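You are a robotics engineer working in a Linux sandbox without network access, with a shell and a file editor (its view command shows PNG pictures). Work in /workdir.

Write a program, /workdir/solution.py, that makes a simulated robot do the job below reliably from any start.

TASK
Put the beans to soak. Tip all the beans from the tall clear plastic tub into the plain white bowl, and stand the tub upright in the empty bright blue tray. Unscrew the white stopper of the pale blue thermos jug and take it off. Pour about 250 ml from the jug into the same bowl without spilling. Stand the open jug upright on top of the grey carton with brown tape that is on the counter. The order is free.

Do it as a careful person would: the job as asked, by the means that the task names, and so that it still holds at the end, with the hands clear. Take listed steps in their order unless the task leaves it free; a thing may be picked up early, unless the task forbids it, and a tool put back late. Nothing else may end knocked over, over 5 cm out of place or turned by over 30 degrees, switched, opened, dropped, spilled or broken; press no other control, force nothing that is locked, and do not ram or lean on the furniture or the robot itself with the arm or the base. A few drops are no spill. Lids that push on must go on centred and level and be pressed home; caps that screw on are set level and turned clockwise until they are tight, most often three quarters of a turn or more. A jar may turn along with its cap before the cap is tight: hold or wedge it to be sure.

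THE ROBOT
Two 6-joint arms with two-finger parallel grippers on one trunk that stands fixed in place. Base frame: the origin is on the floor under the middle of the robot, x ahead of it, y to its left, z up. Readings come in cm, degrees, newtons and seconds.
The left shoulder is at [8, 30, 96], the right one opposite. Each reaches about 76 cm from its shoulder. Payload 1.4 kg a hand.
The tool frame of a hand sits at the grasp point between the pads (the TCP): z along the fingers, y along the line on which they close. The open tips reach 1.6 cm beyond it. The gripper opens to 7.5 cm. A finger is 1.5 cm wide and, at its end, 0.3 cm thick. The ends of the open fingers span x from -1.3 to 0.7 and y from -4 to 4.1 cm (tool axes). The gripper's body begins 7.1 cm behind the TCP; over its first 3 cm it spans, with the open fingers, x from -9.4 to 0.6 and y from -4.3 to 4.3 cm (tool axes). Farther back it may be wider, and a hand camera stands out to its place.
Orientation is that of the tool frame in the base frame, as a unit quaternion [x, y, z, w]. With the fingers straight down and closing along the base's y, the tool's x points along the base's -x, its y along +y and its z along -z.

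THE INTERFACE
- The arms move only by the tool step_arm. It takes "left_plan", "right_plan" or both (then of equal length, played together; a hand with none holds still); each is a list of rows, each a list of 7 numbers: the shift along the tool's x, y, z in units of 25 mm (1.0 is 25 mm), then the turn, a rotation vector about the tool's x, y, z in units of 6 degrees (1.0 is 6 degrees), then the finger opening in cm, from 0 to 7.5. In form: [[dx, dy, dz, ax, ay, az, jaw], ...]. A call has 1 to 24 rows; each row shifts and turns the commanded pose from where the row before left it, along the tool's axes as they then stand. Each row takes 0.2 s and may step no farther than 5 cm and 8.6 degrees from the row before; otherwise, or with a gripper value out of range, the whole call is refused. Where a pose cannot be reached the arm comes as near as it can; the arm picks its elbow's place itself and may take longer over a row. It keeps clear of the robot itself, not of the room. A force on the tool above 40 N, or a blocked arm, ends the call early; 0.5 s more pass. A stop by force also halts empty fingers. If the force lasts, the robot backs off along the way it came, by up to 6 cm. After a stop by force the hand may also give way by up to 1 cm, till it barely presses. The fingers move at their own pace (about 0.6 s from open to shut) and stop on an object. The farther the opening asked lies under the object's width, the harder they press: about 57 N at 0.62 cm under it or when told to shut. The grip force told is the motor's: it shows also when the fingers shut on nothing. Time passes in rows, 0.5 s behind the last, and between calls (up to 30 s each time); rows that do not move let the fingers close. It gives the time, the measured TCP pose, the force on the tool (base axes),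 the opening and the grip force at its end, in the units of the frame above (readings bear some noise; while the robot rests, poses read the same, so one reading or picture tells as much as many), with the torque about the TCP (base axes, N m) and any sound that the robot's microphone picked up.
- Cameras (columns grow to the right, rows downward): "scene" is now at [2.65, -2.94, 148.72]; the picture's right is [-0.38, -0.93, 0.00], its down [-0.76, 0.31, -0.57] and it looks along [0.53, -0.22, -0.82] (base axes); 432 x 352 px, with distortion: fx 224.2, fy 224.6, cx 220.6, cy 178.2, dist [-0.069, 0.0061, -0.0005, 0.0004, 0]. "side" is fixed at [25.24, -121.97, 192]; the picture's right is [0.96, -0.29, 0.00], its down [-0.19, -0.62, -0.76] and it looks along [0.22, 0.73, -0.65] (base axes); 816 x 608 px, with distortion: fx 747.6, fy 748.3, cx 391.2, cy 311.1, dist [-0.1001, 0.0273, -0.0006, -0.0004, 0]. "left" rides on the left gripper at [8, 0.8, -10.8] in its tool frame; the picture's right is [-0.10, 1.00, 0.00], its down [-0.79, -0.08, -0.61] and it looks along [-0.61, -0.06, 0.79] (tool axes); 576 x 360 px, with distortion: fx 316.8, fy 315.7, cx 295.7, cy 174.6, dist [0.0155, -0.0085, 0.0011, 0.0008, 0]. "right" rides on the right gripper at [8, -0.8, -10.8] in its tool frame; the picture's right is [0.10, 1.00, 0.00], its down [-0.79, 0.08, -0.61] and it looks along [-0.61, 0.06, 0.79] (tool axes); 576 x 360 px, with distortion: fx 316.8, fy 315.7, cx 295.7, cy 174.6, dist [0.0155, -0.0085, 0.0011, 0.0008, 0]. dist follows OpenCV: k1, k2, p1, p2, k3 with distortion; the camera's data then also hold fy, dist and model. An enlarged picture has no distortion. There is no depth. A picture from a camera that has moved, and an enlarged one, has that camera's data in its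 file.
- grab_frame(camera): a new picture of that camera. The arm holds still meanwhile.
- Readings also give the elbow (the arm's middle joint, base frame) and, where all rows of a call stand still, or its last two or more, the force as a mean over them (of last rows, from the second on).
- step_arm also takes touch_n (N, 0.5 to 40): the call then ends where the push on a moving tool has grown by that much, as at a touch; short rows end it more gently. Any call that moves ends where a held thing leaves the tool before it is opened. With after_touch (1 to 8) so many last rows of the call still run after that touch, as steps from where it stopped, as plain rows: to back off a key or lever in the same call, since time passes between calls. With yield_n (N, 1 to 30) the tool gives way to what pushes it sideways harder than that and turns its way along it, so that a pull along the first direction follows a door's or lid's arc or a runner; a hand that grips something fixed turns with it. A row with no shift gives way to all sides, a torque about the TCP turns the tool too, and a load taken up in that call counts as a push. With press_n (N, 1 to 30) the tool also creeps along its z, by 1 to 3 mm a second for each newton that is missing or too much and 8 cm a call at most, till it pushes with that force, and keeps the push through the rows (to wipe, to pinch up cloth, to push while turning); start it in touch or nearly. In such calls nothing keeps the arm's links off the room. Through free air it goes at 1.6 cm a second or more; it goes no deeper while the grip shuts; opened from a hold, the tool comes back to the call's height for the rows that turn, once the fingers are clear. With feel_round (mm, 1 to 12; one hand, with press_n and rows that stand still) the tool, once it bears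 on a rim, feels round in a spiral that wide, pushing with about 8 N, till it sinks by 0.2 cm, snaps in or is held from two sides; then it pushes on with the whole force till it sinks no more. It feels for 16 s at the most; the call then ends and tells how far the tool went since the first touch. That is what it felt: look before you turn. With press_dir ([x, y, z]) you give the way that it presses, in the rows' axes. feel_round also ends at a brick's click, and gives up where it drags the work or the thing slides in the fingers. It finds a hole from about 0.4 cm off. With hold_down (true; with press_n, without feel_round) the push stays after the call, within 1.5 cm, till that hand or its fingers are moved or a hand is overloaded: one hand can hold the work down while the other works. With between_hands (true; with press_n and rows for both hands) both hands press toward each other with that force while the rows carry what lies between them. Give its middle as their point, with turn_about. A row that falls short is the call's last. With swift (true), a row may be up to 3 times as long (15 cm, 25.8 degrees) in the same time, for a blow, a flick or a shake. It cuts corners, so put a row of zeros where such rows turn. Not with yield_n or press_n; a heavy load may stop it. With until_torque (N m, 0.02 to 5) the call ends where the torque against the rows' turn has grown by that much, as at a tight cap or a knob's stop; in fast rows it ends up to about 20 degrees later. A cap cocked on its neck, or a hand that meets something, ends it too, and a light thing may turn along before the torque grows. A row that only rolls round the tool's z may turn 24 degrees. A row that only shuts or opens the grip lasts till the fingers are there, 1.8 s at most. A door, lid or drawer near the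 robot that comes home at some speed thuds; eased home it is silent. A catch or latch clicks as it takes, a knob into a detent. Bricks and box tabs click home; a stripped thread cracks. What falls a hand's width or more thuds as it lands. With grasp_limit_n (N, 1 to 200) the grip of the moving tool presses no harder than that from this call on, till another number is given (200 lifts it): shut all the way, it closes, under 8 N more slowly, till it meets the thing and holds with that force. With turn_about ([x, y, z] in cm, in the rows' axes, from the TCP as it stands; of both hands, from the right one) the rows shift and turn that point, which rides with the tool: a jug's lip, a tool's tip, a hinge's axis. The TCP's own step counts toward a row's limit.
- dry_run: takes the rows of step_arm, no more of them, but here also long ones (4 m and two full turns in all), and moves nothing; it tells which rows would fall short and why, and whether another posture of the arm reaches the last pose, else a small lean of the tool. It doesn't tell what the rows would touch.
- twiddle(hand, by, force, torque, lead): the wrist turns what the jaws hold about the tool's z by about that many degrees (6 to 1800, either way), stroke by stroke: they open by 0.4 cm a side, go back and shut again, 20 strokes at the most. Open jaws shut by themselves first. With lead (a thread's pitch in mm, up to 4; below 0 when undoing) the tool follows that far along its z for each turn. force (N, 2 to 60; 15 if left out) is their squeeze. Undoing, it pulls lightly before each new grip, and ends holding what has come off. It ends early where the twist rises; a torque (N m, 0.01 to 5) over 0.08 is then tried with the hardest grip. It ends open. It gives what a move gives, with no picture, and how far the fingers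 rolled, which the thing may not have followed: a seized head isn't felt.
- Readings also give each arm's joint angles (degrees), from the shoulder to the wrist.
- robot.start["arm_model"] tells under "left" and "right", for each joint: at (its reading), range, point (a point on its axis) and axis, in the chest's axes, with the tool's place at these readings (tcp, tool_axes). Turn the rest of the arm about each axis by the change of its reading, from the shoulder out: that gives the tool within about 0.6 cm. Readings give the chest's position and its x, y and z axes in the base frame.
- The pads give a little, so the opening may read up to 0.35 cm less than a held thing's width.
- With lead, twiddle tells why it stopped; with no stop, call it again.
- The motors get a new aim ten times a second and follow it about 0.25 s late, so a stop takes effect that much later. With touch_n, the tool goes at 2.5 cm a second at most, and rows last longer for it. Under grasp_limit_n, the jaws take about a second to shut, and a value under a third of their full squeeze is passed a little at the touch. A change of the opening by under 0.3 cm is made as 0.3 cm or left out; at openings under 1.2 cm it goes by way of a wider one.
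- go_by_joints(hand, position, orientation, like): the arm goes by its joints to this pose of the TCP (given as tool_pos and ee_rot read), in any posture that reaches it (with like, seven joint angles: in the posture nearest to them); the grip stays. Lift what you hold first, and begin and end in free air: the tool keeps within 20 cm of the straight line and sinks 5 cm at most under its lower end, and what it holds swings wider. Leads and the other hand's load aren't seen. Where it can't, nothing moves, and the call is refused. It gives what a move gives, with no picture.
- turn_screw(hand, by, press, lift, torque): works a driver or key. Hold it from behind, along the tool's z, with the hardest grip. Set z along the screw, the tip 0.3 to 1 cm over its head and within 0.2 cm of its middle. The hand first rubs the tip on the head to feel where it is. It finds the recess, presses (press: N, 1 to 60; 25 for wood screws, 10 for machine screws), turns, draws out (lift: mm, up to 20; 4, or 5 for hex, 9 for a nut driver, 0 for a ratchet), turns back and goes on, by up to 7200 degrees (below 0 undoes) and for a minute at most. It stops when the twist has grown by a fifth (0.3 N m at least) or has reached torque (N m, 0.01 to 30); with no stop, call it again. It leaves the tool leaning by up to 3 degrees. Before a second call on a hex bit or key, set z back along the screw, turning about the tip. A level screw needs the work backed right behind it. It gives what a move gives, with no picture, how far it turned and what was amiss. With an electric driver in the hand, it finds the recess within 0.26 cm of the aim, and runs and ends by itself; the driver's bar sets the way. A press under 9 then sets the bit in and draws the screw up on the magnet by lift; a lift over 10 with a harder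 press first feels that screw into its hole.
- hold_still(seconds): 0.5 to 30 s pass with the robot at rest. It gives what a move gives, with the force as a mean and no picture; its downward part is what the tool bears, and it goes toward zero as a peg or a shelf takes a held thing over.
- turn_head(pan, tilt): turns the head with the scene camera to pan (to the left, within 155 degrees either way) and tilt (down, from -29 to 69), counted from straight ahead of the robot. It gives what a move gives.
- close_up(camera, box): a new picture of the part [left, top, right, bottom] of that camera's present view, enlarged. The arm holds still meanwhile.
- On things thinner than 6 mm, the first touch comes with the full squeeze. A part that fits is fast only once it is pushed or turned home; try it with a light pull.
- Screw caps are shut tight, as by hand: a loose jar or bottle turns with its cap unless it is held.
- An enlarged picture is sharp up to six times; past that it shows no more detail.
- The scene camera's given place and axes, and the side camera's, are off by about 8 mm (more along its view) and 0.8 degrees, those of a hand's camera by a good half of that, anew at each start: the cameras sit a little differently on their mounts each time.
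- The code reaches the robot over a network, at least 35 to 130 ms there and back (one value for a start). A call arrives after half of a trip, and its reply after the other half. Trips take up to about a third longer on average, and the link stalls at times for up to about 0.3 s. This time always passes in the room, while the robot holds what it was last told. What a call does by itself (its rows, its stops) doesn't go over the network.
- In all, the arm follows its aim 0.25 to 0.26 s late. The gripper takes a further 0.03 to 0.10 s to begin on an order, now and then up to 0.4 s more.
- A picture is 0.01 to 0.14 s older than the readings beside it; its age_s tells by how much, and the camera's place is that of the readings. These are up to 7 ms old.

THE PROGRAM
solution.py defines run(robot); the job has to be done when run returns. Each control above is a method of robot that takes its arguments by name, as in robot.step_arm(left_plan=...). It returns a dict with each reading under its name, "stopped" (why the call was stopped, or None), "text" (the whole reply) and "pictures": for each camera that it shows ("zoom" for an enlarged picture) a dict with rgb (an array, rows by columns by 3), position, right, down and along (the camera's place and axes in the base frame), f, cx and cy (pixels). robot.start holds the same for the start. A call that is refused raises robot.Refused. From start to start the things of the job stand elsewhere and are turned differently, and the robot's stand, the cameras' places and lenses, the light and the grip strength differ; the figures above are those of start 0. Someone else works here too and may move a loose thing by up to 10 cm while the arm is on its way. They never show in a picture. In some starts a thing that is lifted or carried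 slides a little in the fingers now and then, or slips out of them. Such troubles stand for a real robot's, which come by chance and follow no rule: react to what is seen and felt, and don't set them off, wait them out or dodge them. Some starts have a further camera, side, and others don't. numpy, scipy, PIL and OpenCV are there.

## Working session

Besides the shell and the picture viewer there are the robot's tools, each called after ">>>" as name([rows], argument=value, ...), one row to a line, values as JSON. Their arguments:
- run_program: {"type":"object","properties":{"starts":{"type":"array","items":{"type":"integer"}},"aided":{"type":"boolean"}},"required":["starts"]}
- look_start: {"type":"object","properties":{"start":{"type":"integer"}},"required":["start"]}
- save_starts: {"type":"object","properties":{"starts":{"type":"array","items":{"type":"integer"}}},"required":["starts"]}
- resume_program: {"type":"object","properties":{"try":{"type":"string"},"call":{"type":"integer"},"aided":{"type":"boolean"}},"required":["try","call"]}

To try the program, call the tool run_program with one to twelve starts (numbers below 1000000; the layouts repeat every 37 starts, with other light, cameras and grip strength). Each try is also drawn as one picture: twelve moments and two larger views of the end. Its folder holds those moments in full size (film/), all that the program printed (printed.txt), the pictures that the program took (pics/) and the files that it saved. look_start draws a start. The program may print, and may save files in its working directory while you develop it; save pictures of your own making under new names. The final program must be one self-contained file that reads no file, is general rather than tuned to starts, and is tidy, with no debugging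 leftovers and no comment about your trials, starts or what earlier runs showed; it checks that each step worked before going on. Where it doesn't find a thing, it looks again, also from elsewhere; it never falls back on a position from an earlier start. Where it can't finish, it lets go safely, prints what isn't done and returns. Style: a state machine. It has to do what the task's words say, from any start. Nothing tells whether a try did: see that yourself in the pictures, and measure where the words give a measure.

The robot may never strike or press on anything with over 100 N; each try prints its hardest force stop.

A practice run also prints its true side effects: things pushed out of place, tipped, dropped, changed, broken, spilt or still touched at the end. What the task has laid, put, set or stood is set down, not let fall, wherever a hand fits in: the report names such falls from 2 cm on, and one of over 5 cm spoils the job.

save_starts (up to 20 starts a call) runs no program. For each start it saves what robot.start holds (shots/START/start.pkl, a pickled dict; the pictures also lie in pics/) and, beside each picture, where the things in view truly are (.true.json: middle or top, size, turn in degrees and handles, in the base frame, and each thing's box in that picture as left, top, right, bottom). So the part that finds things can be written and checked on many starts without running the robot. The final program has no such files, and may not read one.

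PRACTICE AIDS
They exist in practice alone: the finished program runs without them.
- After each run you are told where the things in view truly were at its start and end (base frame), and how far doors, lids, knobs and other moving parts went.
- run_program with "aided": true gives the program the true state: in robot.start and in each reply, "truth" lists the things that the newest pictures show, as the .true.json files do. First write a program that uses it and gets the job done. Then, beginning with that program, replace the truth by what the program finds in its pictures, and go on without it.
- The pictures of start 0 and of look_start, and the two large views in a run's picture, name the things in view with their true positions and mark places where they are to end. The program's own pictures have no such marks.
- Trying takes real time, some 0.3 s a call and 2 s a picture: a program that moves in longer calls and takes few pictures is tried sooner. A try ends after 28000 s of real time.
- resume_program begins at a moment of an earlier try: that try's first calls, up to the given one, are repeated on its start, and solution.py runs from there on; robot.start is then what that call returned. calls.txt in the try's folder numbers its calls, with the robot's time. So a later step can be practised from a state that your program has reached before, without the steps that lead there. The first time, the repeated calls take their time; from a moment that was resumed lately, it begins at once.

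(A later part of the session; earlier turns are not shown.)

```bash
cd /workdir; cat src/40_linkage* src/50_plans*
```

```text
# ---------------------------------------------------------------- the arm's build, and planning with it

UPPER_ARM, FOREARM, FOREARM_BEND, WRIST, HAND, CRANK = 26.4, 25.22, 13.76, 7.42, 16.6, 4.45
JOINT_LOW = np.array([-148.0, -88.0, FOREARM_BEND + 6.0, -88.0, 2.0, -118.0])
JOINT_HIGH = np.array([173.0, 118.0, 175.0, 88.0, 178.0, 118.0])
STIFFNESS = np.array([80.0, 80.0, 80.0, 12.0, 12.0, 12.0])     # N m per radian
LINK_RADIUS = 3.5


def shortfall(value, wanted):
    return np.maximum(1.0 - value / wanted, 0.0) ** 2


class Linkage:
    """Kinematics of one arm, and the cost of moving it through given poses."""

    def __init__(self, hand):
        self.hand = hand
        self.side = 1.0 if hand == "left" else -1.0
        self.root = np.array([6.0, 30.0 * self.side, 96.0])

    def solve(self, tool):
        """Joint angles for tool poses; out of reach, the elbow comes out a little beyond its limit."""
        x, z = tool[..., :3, 0], tool[..., :3, 2]
        hub = origin(tool) - HAND * z - CRANK * x - self.root
        yaw = bearing(hub)
        out, across = heading(yaw), heading(yaw + 90.0)
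        pitch = (np.arctan2(dot(z, out), z[..., 2]) + np.pi / 2) % (2 * np.pi) - np.pi / 2
        far, high = dot(hub, out) - 2.0 - WRIST * np.sin(pitch), hub[..., 2] - WRIST * np.cos(pitch)
        fold = np.clip((far ** 2 + high ** 2 - UPPER_ARM ** 2 - FOREARM ** 2) / (2 * UPPER_ARM * FOREARM), -1, 0.9946)
        bend = np.arccos(fold)
        lean = np.arctan2(far, high) - np.arctan2(FOREARM * np.sin(bend), UPPER_ARM + FOREARM * fold)
        level = np.cross(across, scaled(np.sin(pitch), out) + scaled(np.cos(pitch), Z))
        roll = np.degrees(np.arctan2(dot(np.cross(level, x), z), dot(level, x)))
        swing = np.degrees(np.arcsin(np.clip(dot(z, across), -1, 1)))
        shoulder, elbow = np.degrees(lean), np.degrees(bend) + FOREARM_BEND
        return np.stack([-self.side * yaw, shoulder, elbow, wrap(np.degrees(pitch) - shoulder - elbow),
                         90.0 + self.side * swing, -self.side * roll], -1)

    def place(self, q):
        """The tool's pose at these joint angles, with a point on each joint's axis and the axis itself."""
        q = np.moveaxis(q, -1, 0)
        plane = spin(Z, -self.side * q[0])
        out, across = plane[..., :3, 0], plane[..., :3, 1]

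        def along(deg):
            return scaled(np.sin(np.radians(deg)), out) + scaled(np.cos(np.radians(deg)), Z)

        shoulder = self.root + 2.0 * out
        elbow = shoulder + UPPER_ARM * along(q[1])
        wrist = elbow + FOREARM * along(q[1] + q[2] - FOREARM_BEND)
        hub = wrist + WRIST * along(q[1] + q[2] + q[3])
        link = shift(hub) @ plane @ spin(Y, q[1] + q[2] + q[3])
        tool = link @ spin(X, -self.side * (q[4] - 90.0)) @ spin(Z, -self.side * q[5]) @ shift((CRANK, 0.0, HAND))
        points = np.stack(np.broadcast_arrays(self.root, shoulder, elbow, wrist, hub, hub), -2)
        axes = np.stack(np.broadcast_arrays(-self.side * Z, across, across, across, -self.side * link[..., :3, 0],
                                            -self.side * tool[..., :3, 2]), -2)
        return tool, points, axes

    def sag(self, q, load):
        """How far the soft joints give under each newton of the load's weight."""
        tool, points, axes = self.place(q)
        centre = carried(tool @ load.pose, np.array([load.centre]))
        return np.degrees(dot(axes, np.cross((centre - points) / 100.0, Z)) / STIFFNESS)

    def links(self, q):
        """Middles of the balls that enclose the arm from the elbow to the gripper's body."""
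        tool, points, axes = self.place(q)
        elbow, wrist, hub = points[..., 2, :], points[..., 3, :], points[..., 4, :]
        motor = hub + 6.0 * self.side * axes[..., 4, :]
        forearm = [elbow + t * (wrist - elbow) for t in np.linspace(0.0, 1.0, 5)]
        return np.stack(forearm + [hub, motor, hub + 4.0 * tool[..., :3, 2]], -2)

    def as_solids(self, tool, jaw):
        balls = [(p, LINK_RADIUS) for p in self.links(self.solve(tool))]
        balls += [(p, 1.0) for p in carried(tool, hand_points(jaw))]
        return [solid(p, p[2] - r, p[2] + r, r) for p, r in balls]

    def clearance(self, tools, solids, jaw, load=NO_LOAD):
        """The least gap of arm, hand and load from the solids, at each pose."""
        points = np.vstack([hand_points(jaw), carried(load.pose, load.points)])
        hand = gap(carried(tools, points), solids + TRUNK + ARM_BASES).min(-1)
        return np.minimum(hand, gap(self.links(self.solve(tools)), solids + TRUNK).min(-1) - LINK_RADIUS)

    def strain(self, tools, load=NO_LOAD):
        """A cost for each pose: zero in comfort, 1 at a joint's limit, infinite beyond."""
        q = self.solve(tools)
        sag = self.sag(q, load) * load.weight if load.weight else np.zeros(6)
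        slack = np.minimum(np.minimum(q, q + sag) - JOINT_LOW, JOINT_HIGH - np.maximum(q, q + sag)).min(-1)
        spare_reach = (UPPER_ARM + FOREARM) * (1.0 - np.cos(np.radians(q[..., 2] - FOREARM_BEND) / 2))
        return np.where(slack > 0, np.maximum(shortfall(slack, 18.0), shortfall(spare_reach, 3.0)), np.inf)

    def cost(self, paths, solids, jaw, load=NO_LOAD, margin=3.0, least=0.5):
        """A cost for each path (a row of tool poses): its worst strain and its narrowest gap."""
        cost = self.strain(paths, load).max(-1)
        fit = np.isfinite(cost)
        if fit.any():
            room = self.clearance(paths[fit], solids, jaw, load).min(-1)
            cost[fit] += np.where(room > least, 2.0 * shortfall(room, margin), np.inf)
        return cost

    def sweep(self, a, b, n):
        """Poses from a to b that swing round the arm's root."""
        turns = [bearing(origin(pose) - self.root) for pose in (a, b)]
        flat = [spin(Z, -turn) @ shift(-self.root) @ pose for turn, pose in zip(turns, (a, b))]
        t = fractions(n)
        return shift(self.root) @ spin(Z, scaled(turns[0], 1 - t) + scaled(turns[1], t)) @ blend(*flat, t)

    def route(self, a, b, solids, jaw, load=NO_LOAD):
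        """A clear way from a to b: up and in as far as needed, across, and out and down."""
        def detours(pose):
            rise, draw = grid([0.0, 3.0, 7.0, 12.0, 18.0, 26.0], [0.0, 8.0, 18.0])
            return shift(scaled(rise, Z) - scaled(draw, heading(bearing(origin(pose) - self.root)))) @ pose

        def toll(legs, least):
            strain = self.strain(legs, load).max(-1)
            room = self.clearance(legs, solids, jaw, load)
            way = length(np.diff(origin(legs), axis=-2)).sum(-1)
            narrow = 6.0 * shortfall(room, 5.0).mean(-1) + 4.0 * shortfall(room.min(-1), 4.0)
            return strain + way / 40.0 + np.where(room.min(-1) > least, narrow, np.inf)

        least = np.minimum(self.clearance(np.stack([a, b]), solids, jaw, load) - 0.4, 1.5)
        first, last = detours(a), detours(b)
        leave, arrive = toll(self.sweep(a, first, 5), least[0]), toll(self.sweep(b, last, 5), least[1])
        i, j = grid(np.flatnonzero(np.isfinite(leave)), np.flatnonzero(np.isfinite(arrive)))
        costs = leave[i] + arrive[j] + toll(self.sweep(first[i], last[j], 14), least.min()) if len(i) else []
        best = cheapest(costs, f"no clear way for the {self.hand} arm")
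        stops = [a, first[i[best]], last[j[best]], b]
        return np.concatenate([self.sweep(p, q, steps_between(p, q, 2.0, 4.0)) for p, q in zip(stops, stops[1:])])


def cheapest(costs, complaint):
    if not np.isfinite(costs).any():
        raise Setback(complaint)
    return int(np.argmin(costs))


# ---------------------------------------------------------------- plans for the single steps

KNOB_GRIP = KNOB_TOP - 0.8
BAR, HANDLE_PITCH = (-HANDLE_REACH, 0.0, 9.6), 12.0     # where and how the fingers take the jug's handle
HANDLE_JAW, WIDE_JAW = 5.0, 7.5
STAND_OFF = (9.0, 2.5)                                  # back and up from a grasp
FULL_SQUEEZE, HEAVY = 200.0, 4.0
JUG_WEIGHT, JUG_CENTRE = 13.0, (0.0, 0.0, 8.0)
TUB_WEIGHT, TUB_LIP = 1.5, (TUB_PROFILE[-1][0], 0.0, TUB_PROFILE[-1][1])
JUG_TILTS = np.arange(60.0, 111.0, 5.0)
TUB_TILTS = np.arange(35.0, 136.0, 10.0)


def stations(grasp, *steps):
    """The grasp and the poses that are drawn back and up from it by each of the steps."""
    return backed(grasp[..., None, :, :], *np.transpose([(0.0, 0.0), *steps]))


def reaching(grasp):
    return stations(grasp, (4.5, 0.0), STAND_OFF)


def knob_grasp(foot, yaw, pitch):
    return aim(foot + KNOB_GRIP * Z, yaw, pitch) @ shift(0.3 * Z)


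def handle_grasp(holder, jug):
    """The fingers take the upright bar of the handle from the side, with the jug towards the other arm."""
    return jug @ aim(BAR, 90.0 * holder.side, HANDLE_PITCH) @ shift(1.3 * Z)


def jug_load(jug, tool, weight=JUG_WEIGHT):
    return Load("jug", inverse(tool) @ jug, JUG_POINTS, weight, JUG_CENTRE)


def longest_run(fit):
    """Length and end of the longest run of True along the last axis."""
    runs = np.zeros(fit.shape, int)
    for k in range(fit.shape[-1]):
        runs[..., k] = (runs[..., k - 1] + 1) * fit[..., k]
    return runs.max(-1), runs.argmax(-1)


def hold_cost(holder, turner, at, yaw, solids):
    """How ill the jug stands there for one hand to hold and lift it, and for the other to unscrew it."""
    jug = shift(at) @ spin(Z, yaw)
    grasp = handle_grasp(holder, jug)
    cost = holder.cost(reaching(grasp), solids, HANDLE_JAW, margin=3.0, least=1.0)
    lifted = shift(scaled([1.0, 12.0], Z)) @ grasp[:, None]
    cost += holder.strain(lifted, jug_load(jug[0], grasp[0])).max(-1)
    turns = bearing(at - turner.root)[:, None] + np.arange(-60.0, 61.0, 5.0)
    fit = turner.strain(knob_grasp(at[:, None], turns, 10.0)) < 0.5
    fit &= wrap(holder.side * (turns - yaw[:, None]) - 120.0) > 0
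    stroke = 5.0 * (longest_run(fit)[0] - 1)
    return cost + np.where(stroke >= 50.0, 6.0 * shortfall(stroke, 90.0), np.inf)


def plan_jug_move(holder, turner, jug, solids, bare):
    """A way to carry the jug by its knob towards a good stand: the grasp and the jug's poses."""
    x, y, swing = grid(np.arange(COUNTER_EDGE + 8.0, 60.0, 2.0), jug.at[1] + np.arange(-36.0, 37.0, 2.0),
                       np.arange(-110.0, -59.0, 12.5))
    at = vector(x, y, COUNTER)
    yaw = bearing(at - holder.root) + holder.side * swing
    room = gap(carried(shift(at) @ spin(Z, yaw), JUG_POINTS), solids).min(-1)
    keep = (room > 2.5) & bare(at, 5.5)
    at, yaw = at[keep], yaw[keep]
    cost = hold_cost(holder, turner, at, yaw, solids) + shortfall(room[keep], 6.0) + length(at - jug.at) / 60.0
    turn = wrap(yaw - jug.yaw)
    at, turn, cost = np.vstack([at, at]), np.append(turn, turn - 360.0 * np.sign(turn)), np.tile(cost, 2)
    moves = np.maximum(np.ceil(abs(turn) / 110.0), 1.0)
    cost += 0.6 * moves + abs(turn) / 400.0
    t = np.linspace(0.0, 1.0, 11)
    hung = replace(NO_LOAD, weight=JUG_WEIGHT)
    yaws, pitches = grid(bearing(jug.at - holder.root) + np.arange(-90.0, 91.0, 7.5), [20.0, 30.0])
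    grasps = knob_grasp(jug.at, yaws, pitches)
    taking = holder.cost(reaching(grasps), solids + solids_of("jug", jug)[3:], WIDE_JAW)
    ways, totals = [], []
    for k in np.argsort(cost)[:min(500, np.isfinite(cost).sum())]:
        for lead in (1.0, 2.0):
            feet = jug.at + scaled(np.minimum(lead * t, 1.0), at[k] - jug.at)
            path = shift(feet) @ spin(Z, jug.yaw + turn[k] / moves[k] * t ** lead)
            rest = shift(feet[-1]) @ spin(Z, jug.yaw + turn[k] * np.linspace(1.0 / moves[k], 1.0, 11))
            room = gap(carried(np.concatenate([path, rest]), JUG_POINTS), solids).min(-1)
            if room.min() < min(2.5, room[0] - 0.3):
                continue
            tools = shift(2.0 * Z) @ path @ (inverse(jug.pose) @ grasps)[:, None]
            costs = taking + holder.cost(tools, solids, WIDE_JAW, hung) + holder.strain(backed(tools[:, -1], 5.0, 2.0))
            ways.append((grasps[np.argmin(costs)], path))
            totals.append(cost[k] + costs.min())
            if costs.min() < 1.5:
                return ways[-1]
    return ways[cheapest(totals, "found no way to turn the jug's handle towards a hand")]


def plan_strokes(turner, foot, solids):
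    """The pitch and the first and last yaw of the strokes on the knob."""
    pitches = np.array([20.0, 15.0, 10.0])
    yaws = bearing(foot - turner.root) + np.arange(-70.0, 71.0, 4.0)
    tools = knob_grasp(foot, yaws, pitches[:, None])
    paths = stations(tools, (3.0, 1.5), (0.0, 3.0))
    count, end = longest_run(turner.cost(paths, solids, WIDE_JAW, margin=4.0) < 0.5)
    best = int(np.argmax(np.minimum(count, 21)))
    if count[best] < 9:
        raise Setback("there is no room to turn the stopper")
    spare = max(count[best] - 23, 0) // 2
    return pitches[best], yaws[end[best] - count[best] + 1 + spare], yaws[end[best] - spare]


def plan_stopper_place(turner, load, solids, bare):
    """The tool pose that stands the stopper on a bare part of the counter, away from the work."""
    x, y, swing = grid(np.arange(COUNTER_EDGE + 7.0, 48.0, 4.0), turner.root[1] + np.arange(-40.0, 41.0, 4.0),
                       [-30.0, 0.0, 30.0])
    at = vector(x, y, COUNTER)
    room = gap(at + Z, solids)
    keep = (room > 6.0) & bare(at, 5.0)
    at, room = at[keep], room[keep]
    tools = aim(at, bearing(at - turner.root) + swing[keep], 33.0)
    lowest = carried(tools @ load.pose, load.points)[..., 2].min(-1)
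    tools = shift(scaled(COUNTER - lowest, Z)) @ tools
    paths = stations(tools, (0.0, 8.0), (4.0, 4.0))
    costs = turner.cost(paths, solids, WIDE_JAW, load, margin=5.0) + 2.0 * shortfall(room, 22.0)
    return tools[cheapest(costs + abs(at[:, 1] - turner.root[1]) / 200.0, "found no place for the stopper")]


def pouring(arm, load, lip, spot, yaw, roll, tilts, solids, jaw, margin):
    """Paths that tilt the held vessel towards each yaw with its lip over the spot, as low as is safe."""
    vessel = (shift(spot[:, None]) @ spin(Z, yaw[:, None]) @ spin(Y, tilts) @ shift(np.negative(lip))
              @ spin(Z, roll[:, None]))
    tools = load.tool_at(vessel)
    hopeful = np.isfinite(arm.strain(tools[:, len(tilts) // 2]))
    for _ in range(5):
        tools[hopeful, :, 2, 3] += np.maximum(margin - arm.clearance(tools[hopeful], solids, jaw, load), 0.0)
    return tools


def pour_options(holder, load, bowl, solids, eye):
    """Tool poses for the jug at each of JUG_TILTS, with costs; the head camera has to see into the bowl."""
    yaws = holder.side * np.arange(-180.0, -19.0, 5.0)
    spots = bowl.at + (BOWL_HEIGHT + 4.0) * Z - 2.5 * heading(yaws)
    tools = pouring(holder, load, JUG_LIP, spots, yaws, 0.0 * yaws, JUG_TILTS, solids + FURNITURE, 2.0, 3.0)
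    hidden = shortfall(abs(wrap(yaws + 180.0 - bearing(eye - bowl.at))), 100.0)
    fall = carried(tools @ load.pose, np.array([JUG_LIP]))[:, JUG_TILTS >= 70.0, 0, 2].mean(-1) - spots[:, 2]
    short = np.isinf(holder.strain(tools, load)).sum(-1)
    return tools, holder.cost(tools[:, JUG_TILTS <= 95.0], solids, 2.0, load) + 6.0 * hidden + fall / 5.0 + short


def carton_options(holder, load, carton, solids):
    """Tool poses that stand the jug on the carton, with costs that favour its middle."""
    u, v, swing = grid(np.arange(-6.0, 6.1, 1.5), [-1.0, 0.0, 1.0], np.arange(-130.0, -29.0, 10.0))
    at = carried(carton.pose, vector(u, v, CARTON_SIZE[2]))
    tools = load.tool_at(shift(at) @ spin(Z, bearing(at - holder.root) + holder.side * swing))
    return tools, (holder.strain(stations(tools, (0.0, 4.0)), load).max(-1)
                   + holder.cost(stations(tools, *BY_HANDLE.way_out), solids + FURNITURE, HANDLE_JAW, margin=2.5)
                   + (u / 7.0) ** 2 + (v / 1.5) ** 2)


def swinging_up(tool, jug):
    """Poses of a hand that does not turn, and of the jug in it, that swing the jug upright on its lowest edge."""
    edge = placed(jug, JUG_PROFILE[0][0] * heading(bearing(-jug[2, :3])))
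    swings = about(edge, spin(heading(bearing(jug[:3, 2]) + 90.0), -tilt_of(jug) * np.linspace(0.0, 1.0, 7)))
    return shift(placed(swings, origin(tool)) - origin(tool)) @ tool, swings @ jug


def plan_righting(holder, load, near, solids, bare):
    """The pose of a level hand that sets the jug's lowest edge on the counter, with room to swing it upright."""
    hand = aim(np.zeros(3), 0.0, HANDLE_PITCH + 3.0)
    tools, jugs = swinging_up(hand, hand @ load.pose)
    x, y, swing = grid(np.arange(COUNTER_EDGE + 12.0, 68.0, 3.0), near[1] + np.arange(-36.0, 37.0, 3.0),
                       np.arange(-90.0, 91.0, 15.0))
    at = vector(x, y, COUNTER)
    keep = (gap(at + Z, solids) > 9.0) & bare(at, 5.5)
    at, yaw = at[keep], bearing(at[keep] - holder.root) + swing[keep]
    stands = (shift(at) @ spin(Z, yaw) @ shift(-origin(jugs[-1])))[:, None]
    tools, jugs = stands @ tools, stands @ jugs
    paths = np.concatenate([tools, stations(tools[:, -1], *BY_HANDLE.way_out)], 1)
    costs = holder.strain(stations(tools[:, 0], (0.0, 5.0)), load).max(-1) + length(at - near) / 40.0
    costs += holder.cost(paths, solids, HANDLE_JAW, margin=4.0) + 3.0 * shortfall(at[:, 0] - COUNTER_EDGE, 22.0)
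    costs += np.minimum(holder.cost(reaching(handle_grasp(holder, jugs[:, -1])), solids, HANDLE_JAW), 20.0)
    room = gap(carried(jugs[:, ::3], JUG_POINTS), solids).min((-2, -1))
    costs += np.where(room > 1.0, 6.0 * shortfall(room, 6.0), np.inf)
    return tools[cheapest(costs, "found no place for the jug"), 0]


def tub_grasp(foot, yaw, pitch):
    """The fingers take the tub from the side, as low as the camera under them allows."""
    camera = -carried(aim(np.zeros(3), 0.0, pitch), hand_points(WIDE_JAW))[..., 2].min(-1)
    return aim(foot + scaled(np.maximum(camera + 1.2, 4.5), Z), yaw, pitch)


def tub_load(tub, tool, weight=TUB_WEIGHT):
    return Load("tub", inverse(tool) @ tub, TUB_POINTS, weight, (0.0, 0.0, 3.0))


def tipping_options(arm, load, bowl, solids):
    """Paths that tip the tub over the bowl, with their costs. The tub's yaw is that of the fingers."""
    swing, roll = grid(np.arange(-130.0, 131.0, 10.0), np.arange(-105.0, 106.0, 15.0))
    yaws = bearing(bowl.at - arm.root) + swing - roll
    spots = bowl.at + (BOWL_HEIGHT + 1.5) * Z - 1.5 * heading(yaws)
    tools = pouring(arm, load, TUB_LIP, spots, yaws, roll, TUB_TILTS, solids + FURNITURE, WIDE_JAW, 2.3)
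    fall = carried(tools @ load.pose, load.points)[..., 2].min(-1)[:, TUB_TILTS >= 90.0].mean(-1) - spots[:, 2]
    return tools, arm.cost(tools, solids + FURNITURE, WIDE_JAW, load, margin=1.5) + fall / 4.0 + abs(roll) / 200.0


def showing_options(arm, load, eye, solids):
    """Tool poses at which the head camera looks straight into the tub, with their costs."""
    x, y, z, yaw = grid([32.0, 40.0, 48.0], arm.side * np.array([0.0, 10.0, 20.0]), COUNTER + np.array([18.0, 26.0]),
                        arm.side * np.arange(-90.0, 1.0, 10.0))
    at = vector(x, y, z)
    way = scaled(1.0 / length(eye - at), eye - at)
    tools = load.tool_at(shift(at) @ spin(Z, bearing(way)) @ spin(Y, np.degrees(np.arccos(way[:, 2])))
                         @ spin(Z, yaw - bearing(way)))
    aside = length(np.cross(arm.links(arm.solve(tools)) - at[:, None], way[:, None])).min(-1)
    return tools, arm.cost(tools[:, None], solids + FURNITURE, WIDE_JAW, load, 6.0) + 6.0 * shortfall(aside, 14.0)


def tray_options(arm, load, tray, solids):
    """Paths from over the rim down to the tray's floor, with costs that count the way out. Leaning back adds reach."""
    u, v, swing, lean = grid(np.linspace(-1.0, 1.0, 11), np.linspace(-1.0, 1.0, 15), [-15.0, 0.0, 15.0],
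                             [0.0, 4.0, 8.0, 12.0])
    half = np.divide(TRAY_FLOOR[:2], 2) - TUB_PROFILE[0][0]
    at = carried(tray.pose, vector(u * half[0], v * half[1], TRAY_FLOOR[2]))
    wall = np.minimum((1 - abs(u)) * half[0], (1 - abs(v)) * half[1])
    leans = lean[:, None] + np.array([16.0, 6.0, 0.0])
    feet = at[:, None] + scaled(np.array([9.5, 4.0, 0.0]) + leans / 18.0, Z)
    paths = load.tool_at(shift(feet) @ spin(Z, (bearing(at - arm.root) + swing)[:, None]) @ spin(Y, -leans))
    paths[..., 2, 3] += np.maximum(COUNTER + 0.6 - carried(paths, hand_points(WIDE_JAW))[..., 2].min(-1), 0.0)
    whole = np.concatenate([paths[:, :-1], stations(paths[:, -1], *BY_SIDES.way_out)], 1)
    costs = arm.cost(whole, solids_of("tray", tray), WIDE_JAW, margin=2.0, least=0.2)
    fit = np.isfinite(costs)
    costs[fit] += 8.0 * shortfall(arm.clearance(whole[fit], solids, WIDE_JAW).min(-1), 5.5)
    return paths, costs + 2.0 * shortfall(wall, 3.5) + (lean / 8.0) ** 2


def plan_tub_grasp(arms, tub, uses, solids):
    """The arm and the grasp that are best for taking the tub and for all its uses (option functions)."""
    options, totals = [], []
    for arm in arms:
        for pitch in (23.0, 27.0, 32.0):
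            grasps = tub_grasp(tub.at, bearing(tub.at - arm.root) + np.arange(-90.0, 91.0, 7.5), pitch)
            paths = stations(grasps, (4.5, 0.0), STAND_OFF, (0.0, 6.0))
            costs = arm.cost(paths, solids, WIDE_JAW, margin=4.0, least=1.0)
            load = tub_load(shift(tub.at), tub_grasp(tub.at, 0.0, pitch))
            total = costs.min() + (32.0 - pitch) / 15.0
            for use in uses:
                total += use(arm, load)[1].min() if np.isfinite(total) else 0.0
            options.append((arm, grasps[np.argmin(costs)]))
            totals.append(total)
    return options[cheapest(totals, "found no grasp on the tub")]
```

```bash
cd /workdir; cat src/60_arm* src/70_view* 
```

```text
# ---------------------------------------------------------------- driving an arm

class Arm(Linkage):
    """Drives one arm, with poses as the head camera sees them.

    The bias is what the arm reads beyond that. Its joints are soft, so the command leads the goal by the
    load's sag and by a trim. Under the jug that lead is so long that step_arm takes the arm for blocked and
    lets it sink, so heavy loads go by short joint moves.
    """

    def __init__(self, robot, hand):
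        super().__init__(hand)
        self.robot = robot
        self.bias = np.zeros(3)
        self.read(robot.start)
        self.command = self.goal = self.pose
        self.trim = np.zeros(6)
        self.jaw = WIDE_JAW
        self.hold = None                # the part that the fingers are round
        self.load = NO_LOAD
        self.source = None              # the pose that the load was taken from
        self.home = aim((15.0, 62.0 * self.side, 112.0), 72.0 * self.side, 30.0)

    def read(self, reply):
        self.pose = shift(reply[f"{self.hand}_tool_pos"] - self.bias)
        self.pose[:3, :3] = Rotation.from_quat(reply[f"{self.hand}_ee_rot"]).as_matrix()
        self.opening, self.squeeze = reply[f"{self.hand}_opening"], reply[f"{self.hand}_finger_force"]
        if reply.get("stopped"):
            self.command = self.goal = self.pose
            raise Setback(f"the {self.hand} arm was {reply['stopped']}")

    def feel(self):
        self.read(self.robot.hold_still(seconds=0.5))

    @property
    def laden(self):
        """Whether the load is still between the fingers."""
        return bool(self.load.name) and self.opening > self.hold.openings[0]

    @property
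    def askew(self):
        """Whether the jug has swung too far in the grip on its handle to be of use."""
        swung = length(rotvec(handle_grasp(self, np.eye(4)) @ self.load.pose))
        return self.laden and self.hold is BY_HANDLE and swung > 25.0

    @property
    def held(self):
        """The pose of what the hand holds."""
        return self.pose @ self.load.pose

    @property
    def parked(self):
        return length(origin(self.goal) - origin(self.home)) < 1.0

    def correct(self, offset):
        """Take note that the hand is truly that far from where it was thought to be."""
        self.bias, self.root = self.bias - offset, self.root + offset
        self.pose, self.goal, self.command = shift(offset) @ np.stack([self.pose, self.goal, self.command])

    def lead(self, goals, share):
        """The joint angles to command for the goals, bearing that share of the load's weight."""
        q = self.solve(goals)
        return np.clip(q + self.load.weight * share * self.sag(q, self.load) + self.trim, JOINT_LOW, JOINT_HIGH)

    def hop(self, goal, share=1.0):
        """A short move by the joints. It also sets the command anew, which rows can only shift."""
        q = self.lead(goal, share)
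        command = self.place(q)[0]
        reply = self.robot.go_by_joints(hand=self.hand, position=(origin(command) + self.bias).tolist(),
                                        orientation=Rotation.from_matrix(command[:3, :3]).as_quat().tolist(),
                                        like=np.insert(q, 2, 0.0).tolist())
        self.command, self.goal = command, goal
        self.read(reply)

    def play(self, rows, **options):
        for first in range(0, len(rows), 24):
            self.read(self.robot.step_arm(**{f"{self.hand}_plan": rows[first:first + 24]}, **options))

    def follow(self, goals):
        """Go through the goals, one a row or one a hop."""
        if self.load.weight > HEAVY:
            for goal in goals:
                opening = self.opening
                self.hop(goal)
                if abs(self.opening - opening) > 0.5:
                    raise Setback(f"the {self.load.name} slips in the fingers")
            return
        rows = []
        for target in self.place(self.lead(np.asarray(goals), 1.0))[0]:
            for pose in blend(self.command, target, fractions(steps_between(self.command, target, 4.8, 8.4))):
                step = inverse(self.command) @ pose
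                rows.append([float(v) for v in (*origin(step) / 2.5, *rotvec(step) / 6.0, self.jaw)])
                self.command = pose
        self.goal = goals[-1]
        self.play(rows)

    def glide(self, goal, cm=1.5, deg=4.0):
        self.follow(blend(self.goal, goal, fractions(steps_between(self.goal, goal, cm, deg))))

    def unfold(self):
        """Leave the start for home by a way that rises before it turns, as the things are not known yet."""
        at = origin(self.pose)
        top = aim((at[0], at[1], 119.0), bearing(at - self.root), 35.0)
        raised = shift(max(COUNTER + 8.5 - at[2], 0.1) * Z) @ self.pose
        self.follow(np.concatenate([blend(self.pose, raised, fractions(3)), blend(raised, top, fractions(12)),
                                    self.sweep(top, shift(7.0 * Z) @ self.home, 14), [self.home]]))

    def travel(self, goal, solids):
        path = self.route(self.goal, goal, solids + FURNITURE, self.jaw, self.load)
        self.follow(path if 0.0 < self.load.weight <= HEAVY else path[::-2][::-1])

    def settle(self, within=0.3, tries=3):
        """Trim the command until the tool rests at its goal."""
        for attempt in range(tries):
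            miss = inverse(self.pose) @ self.goal
            if length(origin(miss)) < within and length(rotvec(miss)) < 5.0 * within:
                return
            if length(origin(miss)) < 3.0 or attempt:
                self.trim = np.clip(self.trim + 0.8 * (self.solve(self.goal) - self.solve(self.pose)), -2.5, 2.5)
            self.hop(self.goal)

    def relax(self, times=1):
        """Stop pushing against what the hand holds or touches."""
        self.trim = np.zeros(6)
        for _ in range(times):
            self.hop(self.pose)

    def set_jaw(self, jaw, squeeze=None):
        self.jaw = jaw
        self.play([[0.0] * 6 + [jaw]] * 3, grasp_limit_n=squeeze or self.hold.squeeze)

    def release(self):
        """Open the fingers. An order to widen them very little may be left out; a hard squeeze makes it longer."""
        for _ in range(4):
            self.set_jaw(self.hold.jaw)
            if self.squeeze < 5.0:
                return
            self.set_jaw(0.0, FULL_SQUEEZE)
        raise Setback(f"the {self.hand} hand does not let go")

    def check_grip(self):
        if self.askew or not self.hold.openings[0] < self.opening < self.hold.openings[1]:
            raise Setback(f"the {self.hand} hand has no good grip")

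    def lift(self, load, rise):
        """Take up a load and raise it."""
        self.load, self.source = load, self.pose @ load.pose
        for pose, share in zip(blend(self.goal, shift(rise * Z) @ self.goal, fractions(5)), fractions(5)):
            self.hop(pose, share)

    def weigh(self):
        """Find a heavy load's weight from how far the arm stays under its goal."""
        load = self.load
        give = np.radians(self.sag(self.solve(self.goal), load)) ** 2 @ STIFFNESS * 100.0
        for _ in range(5):
            wanted, reached = placed(np.stack([self.goal, self.pose]) @ load.pose, load.centre)[:, 2]
            if abs(wanted - reached) < 0.6:
                break
            load.weight = float(np.clip(load.weight + 0.8 * (wanted - reached) / give, 5.0, 15.0))
            self.hop(self.goal)

    def land(self, goal):
        """Lower the load on to what is under the goal, and take the hand's push and pull off it."""
        self.glide(shift(1.5 * Z) @ goal, 2.0)
        self.settle(0.5, 2)
        if self.load.weight > HEAVY:
            for share in 1.0 - fractions(10):
                self.hop(shift(1.5 * share * Z) @ goal, share)
        else:
            for depth in (0.5, 1.3, 2.1, 2.9, 3.7):
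                self.glide(shift(-depth * Z) @ goal, 0.4)
                if origin(self.pose)[2] - origin(self.goal)[2] > 1.2:
                    break
        self.load = replace(self.load, weight=0.0)
        self.relax(2)


# ---------------------------------------------------------------- pictures, and fitting outlines to them

class View:
    """A picture with its camera."""

    def __init__(self, picture, mount=np.eye(4)):
        self.rgb = np.asarray(picture["rgb"], np.float32)
        self.pose = shift(picture["position"])
        self.pose[:3, :3] = np.transpose([picture[name] for name in ("right", "down", "along")])
        self.pose = self.pose @ mount
        self.eye = origin(self.pose)
        self.focal = np.array([picture["f"], picture.get("fy", picture["f"])])
        self.centre = np.array([picture["cx"], picture["cy"]])
        self.bend = picture.get("dist", (0.0, 0.0))[:2]
        self.size = np.array(self.rgb.shape[1::-1])
        self.fields = {}

    def pixels(self, points):
        local = (points - self.eye) @ self.pose[:3, :3]
        flat = local[..., :2] / np.maximum(local[..., 2:], 0.1)
        square = np.minimum(dot(flat, flat), 3.0)
        return self.centre + self.focal * scaled(1.0 + square * (self.bend[0] + square * self.bend[1]), flat)

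    def shows(self, points, margin=0.0):
        pixels = self.pixels(points)
        return ((pixels >= margin) & (pixels <= self.size - 1 - margin)).all(-1)

    def read(self, image, pixels):
        """The image's values at the pixels; zero outside it."""
        rows = pixels.reshape(-1, pixels.shape[-2], 2).astype(np.float32)
        values = [cv2.remap(image, rows[k:k + 30000], None, cv2.INTER_LINEAR) for k in range(0, len(rows), 30000)]
        return np.concatenate(values).reshape(pixels.shape[:-1] + image.shape[2:])

    def brightness(self, points):
        return self.read(self.rgb, self.pixels(points)).mean((-2, -1))

    def edges(self, blur):
        """Thin edges as vectors at twice the angle of their normals, blurred; about 1 long on a clear edge."""
        if not self.fields:
            tone = cv2.GaussianBlur(np.log(self.rgb + 25.0), (0, 0), 1.0)
            down, right = np.gradient(tone, axis=(0, 1))
            field = ((right + 1j * down) ** 2).sum(-1)
            power, normal = abs(field).astype(np.float32), np.exp(0.5j * np.angle(field))
            here = np.dstack(np.meshgrid(*map(np.arange, self.size)))
            step = np.dstack([normal.real, normal.imag])
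            crest = power >= np.maximum(self.read(power, here + step), self.read(power, here - step))
            field *= crest / (power + 0.02 ** 2)
            self.fields[0.0] = np.dstack([field.real, field.imag]).astype(np.float32)
        if blur not in self.fields:
            self.fields[blur] = cv2.GaussianBlur(self.fields[0.0], (0, 0), blur) * 2.5 * blur
        return self.fields[blur]

    def eye_of(self, pose):
        """Where the camera is in the frame of a thing at that pose."""
        return carried(inverse(pose), self.eye[None])[0]

    def match(self, poses, outline, blur):
        """For each pose, the share of the outline that lies on edges of the picture."""
        starts, ends = (self.pixels(carried(poses, outline[:, k])) for k in (0, 1))
        right, down = np.moveaxis(ends - starts, -1, 0)
        field = self.read(self.edges(blur), (starts + ends) / 2)
        agreement = (field[..., 0] * (down ** 2 - right ** 2) - 2.0 * field[..., 1] * right * down)
        return np.clip(agreement / (right ** 2 + down ** 2 + 1e-9), -0.2, 1.0).mean(-1)

    def fit(self, model, pose, spread, pivot=(0.0, 0.0, 0.0)):
        """The pose near the given one at which the model's outline matches best, and that match.

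        The spread says how far to search: three shifts, then three turns about the pivot, in the model's axes.
        """
        def posed(steps):
            return pose @ shift(steps[..., :3]) @ about(pivot, twist(steps[..., 3:]))

        spread, dice = np.asarray(spread, float), np.random.default_rng(0)
        reach = self.focal[0] * spread[:3].max() / length(carried(pose, np.array([pivot]))[0] - self.eye)
        trials = dice.uniform(-1.0, 1.0, (4000, 6)) * [1.0, 1.0, 1.0, 0.5, 0.5, 0.5]
        best = np.zeros((1, 6))
        for blur in np.geomspace(max(reach / 9.0, 1.5), 1.2, 6).round(1).repeat(2):
            outline = model(self.eye_of(posed(best[0] * spread)))
            scores = self.match(posed(trials * spread), outline, blur) - 0.01 * dot(trials, trials)
            best = trials[np.argsort(-scores)[:40]]
            parents = best[dice.integers(40, size=(3, 600))]
            trials = parents[0] + 0.6 * (parents[1] - parents[2]) + dice.normal(size=(600, 6)) * blur / reach / 2.0
            trials = np.vstack([best, np.clip(trials, -1.2, 1.2)])
        pose = posed(best[0] * spread)
        return pose, float(self.match(pose[None], outline, 1.5)[0])


# Outlines are short strokes (n x 2 ends x 3) in a thing's own frame, as seen from an eye in that frame.

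def strokes(corners, spacing):
    """Strokes of about that length along a line through the corners."""
    corners = np.asarray(corners, float)
    way = np.append(0.0, np.cumsum(length(np.diff(corners, axis=0))))
    marks = np.linspace(0.0, way[-1], max(round(way[-1] / spacing), 1) + 1)
    points = np.transpose([np.interp(marks, way, axis) for axis in corners.T])
    return np.stack([points[:-1], points[1:]], 1)


def hoop(radius, height, spacing):
    return strokes(ring(radius, height, 48)[np.arange(-1, 48)], spacing)


def flanks(profile, eye, spacing):
    """Where the sight lines graze a round thing."""
    found = [np.zeros((0, 2, 3))]
    for (r0, h0), (r1, h1) in zip(profile, profile[1:]):
        cosine = (r0 + (r1 - r0) / (h1 - h0) * (eye[2] - h0)) / length(eye[:2])
        for side in (-1.0, 1.0) if abs(cosine) < 1.0 else ():
            out = heading(bearing(eye) + side * math.degrees(math.acos(cosine)))
            found.append(strokes([r0 * out + h0 * Z, r1 * out + h1 * Z], spacing))
    return np.concatenate(found)


def tube(corners, radius, eye, spacing):
    core = strokes(corners, spacing)
    across = np.cross(core[:, 1] - core[:, 0], core[:, 0] - eye)
    across = scaled(radius / length(across), across)[:, None]
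    return np.concatenate([core + across, core - across])


def unhidden(outline, profile, eye):
    """The strokes that the round thing with this profile does not hide."""
    middles = outline.mean(1)
    rays = scaled(1.0 / length(eye - middles), eye - middles)
    probes = middles[:, None] + scaled(np.geomspace(0.5, 22.0, 24), rays[:, None])
    radii, heights = np.transpose(profile)
    return outline[(length(probes[..., :2]) > np.interp(probes[..., 2], heights, radii, 0.0, 0.0) - 0.12).all(-1)]
```

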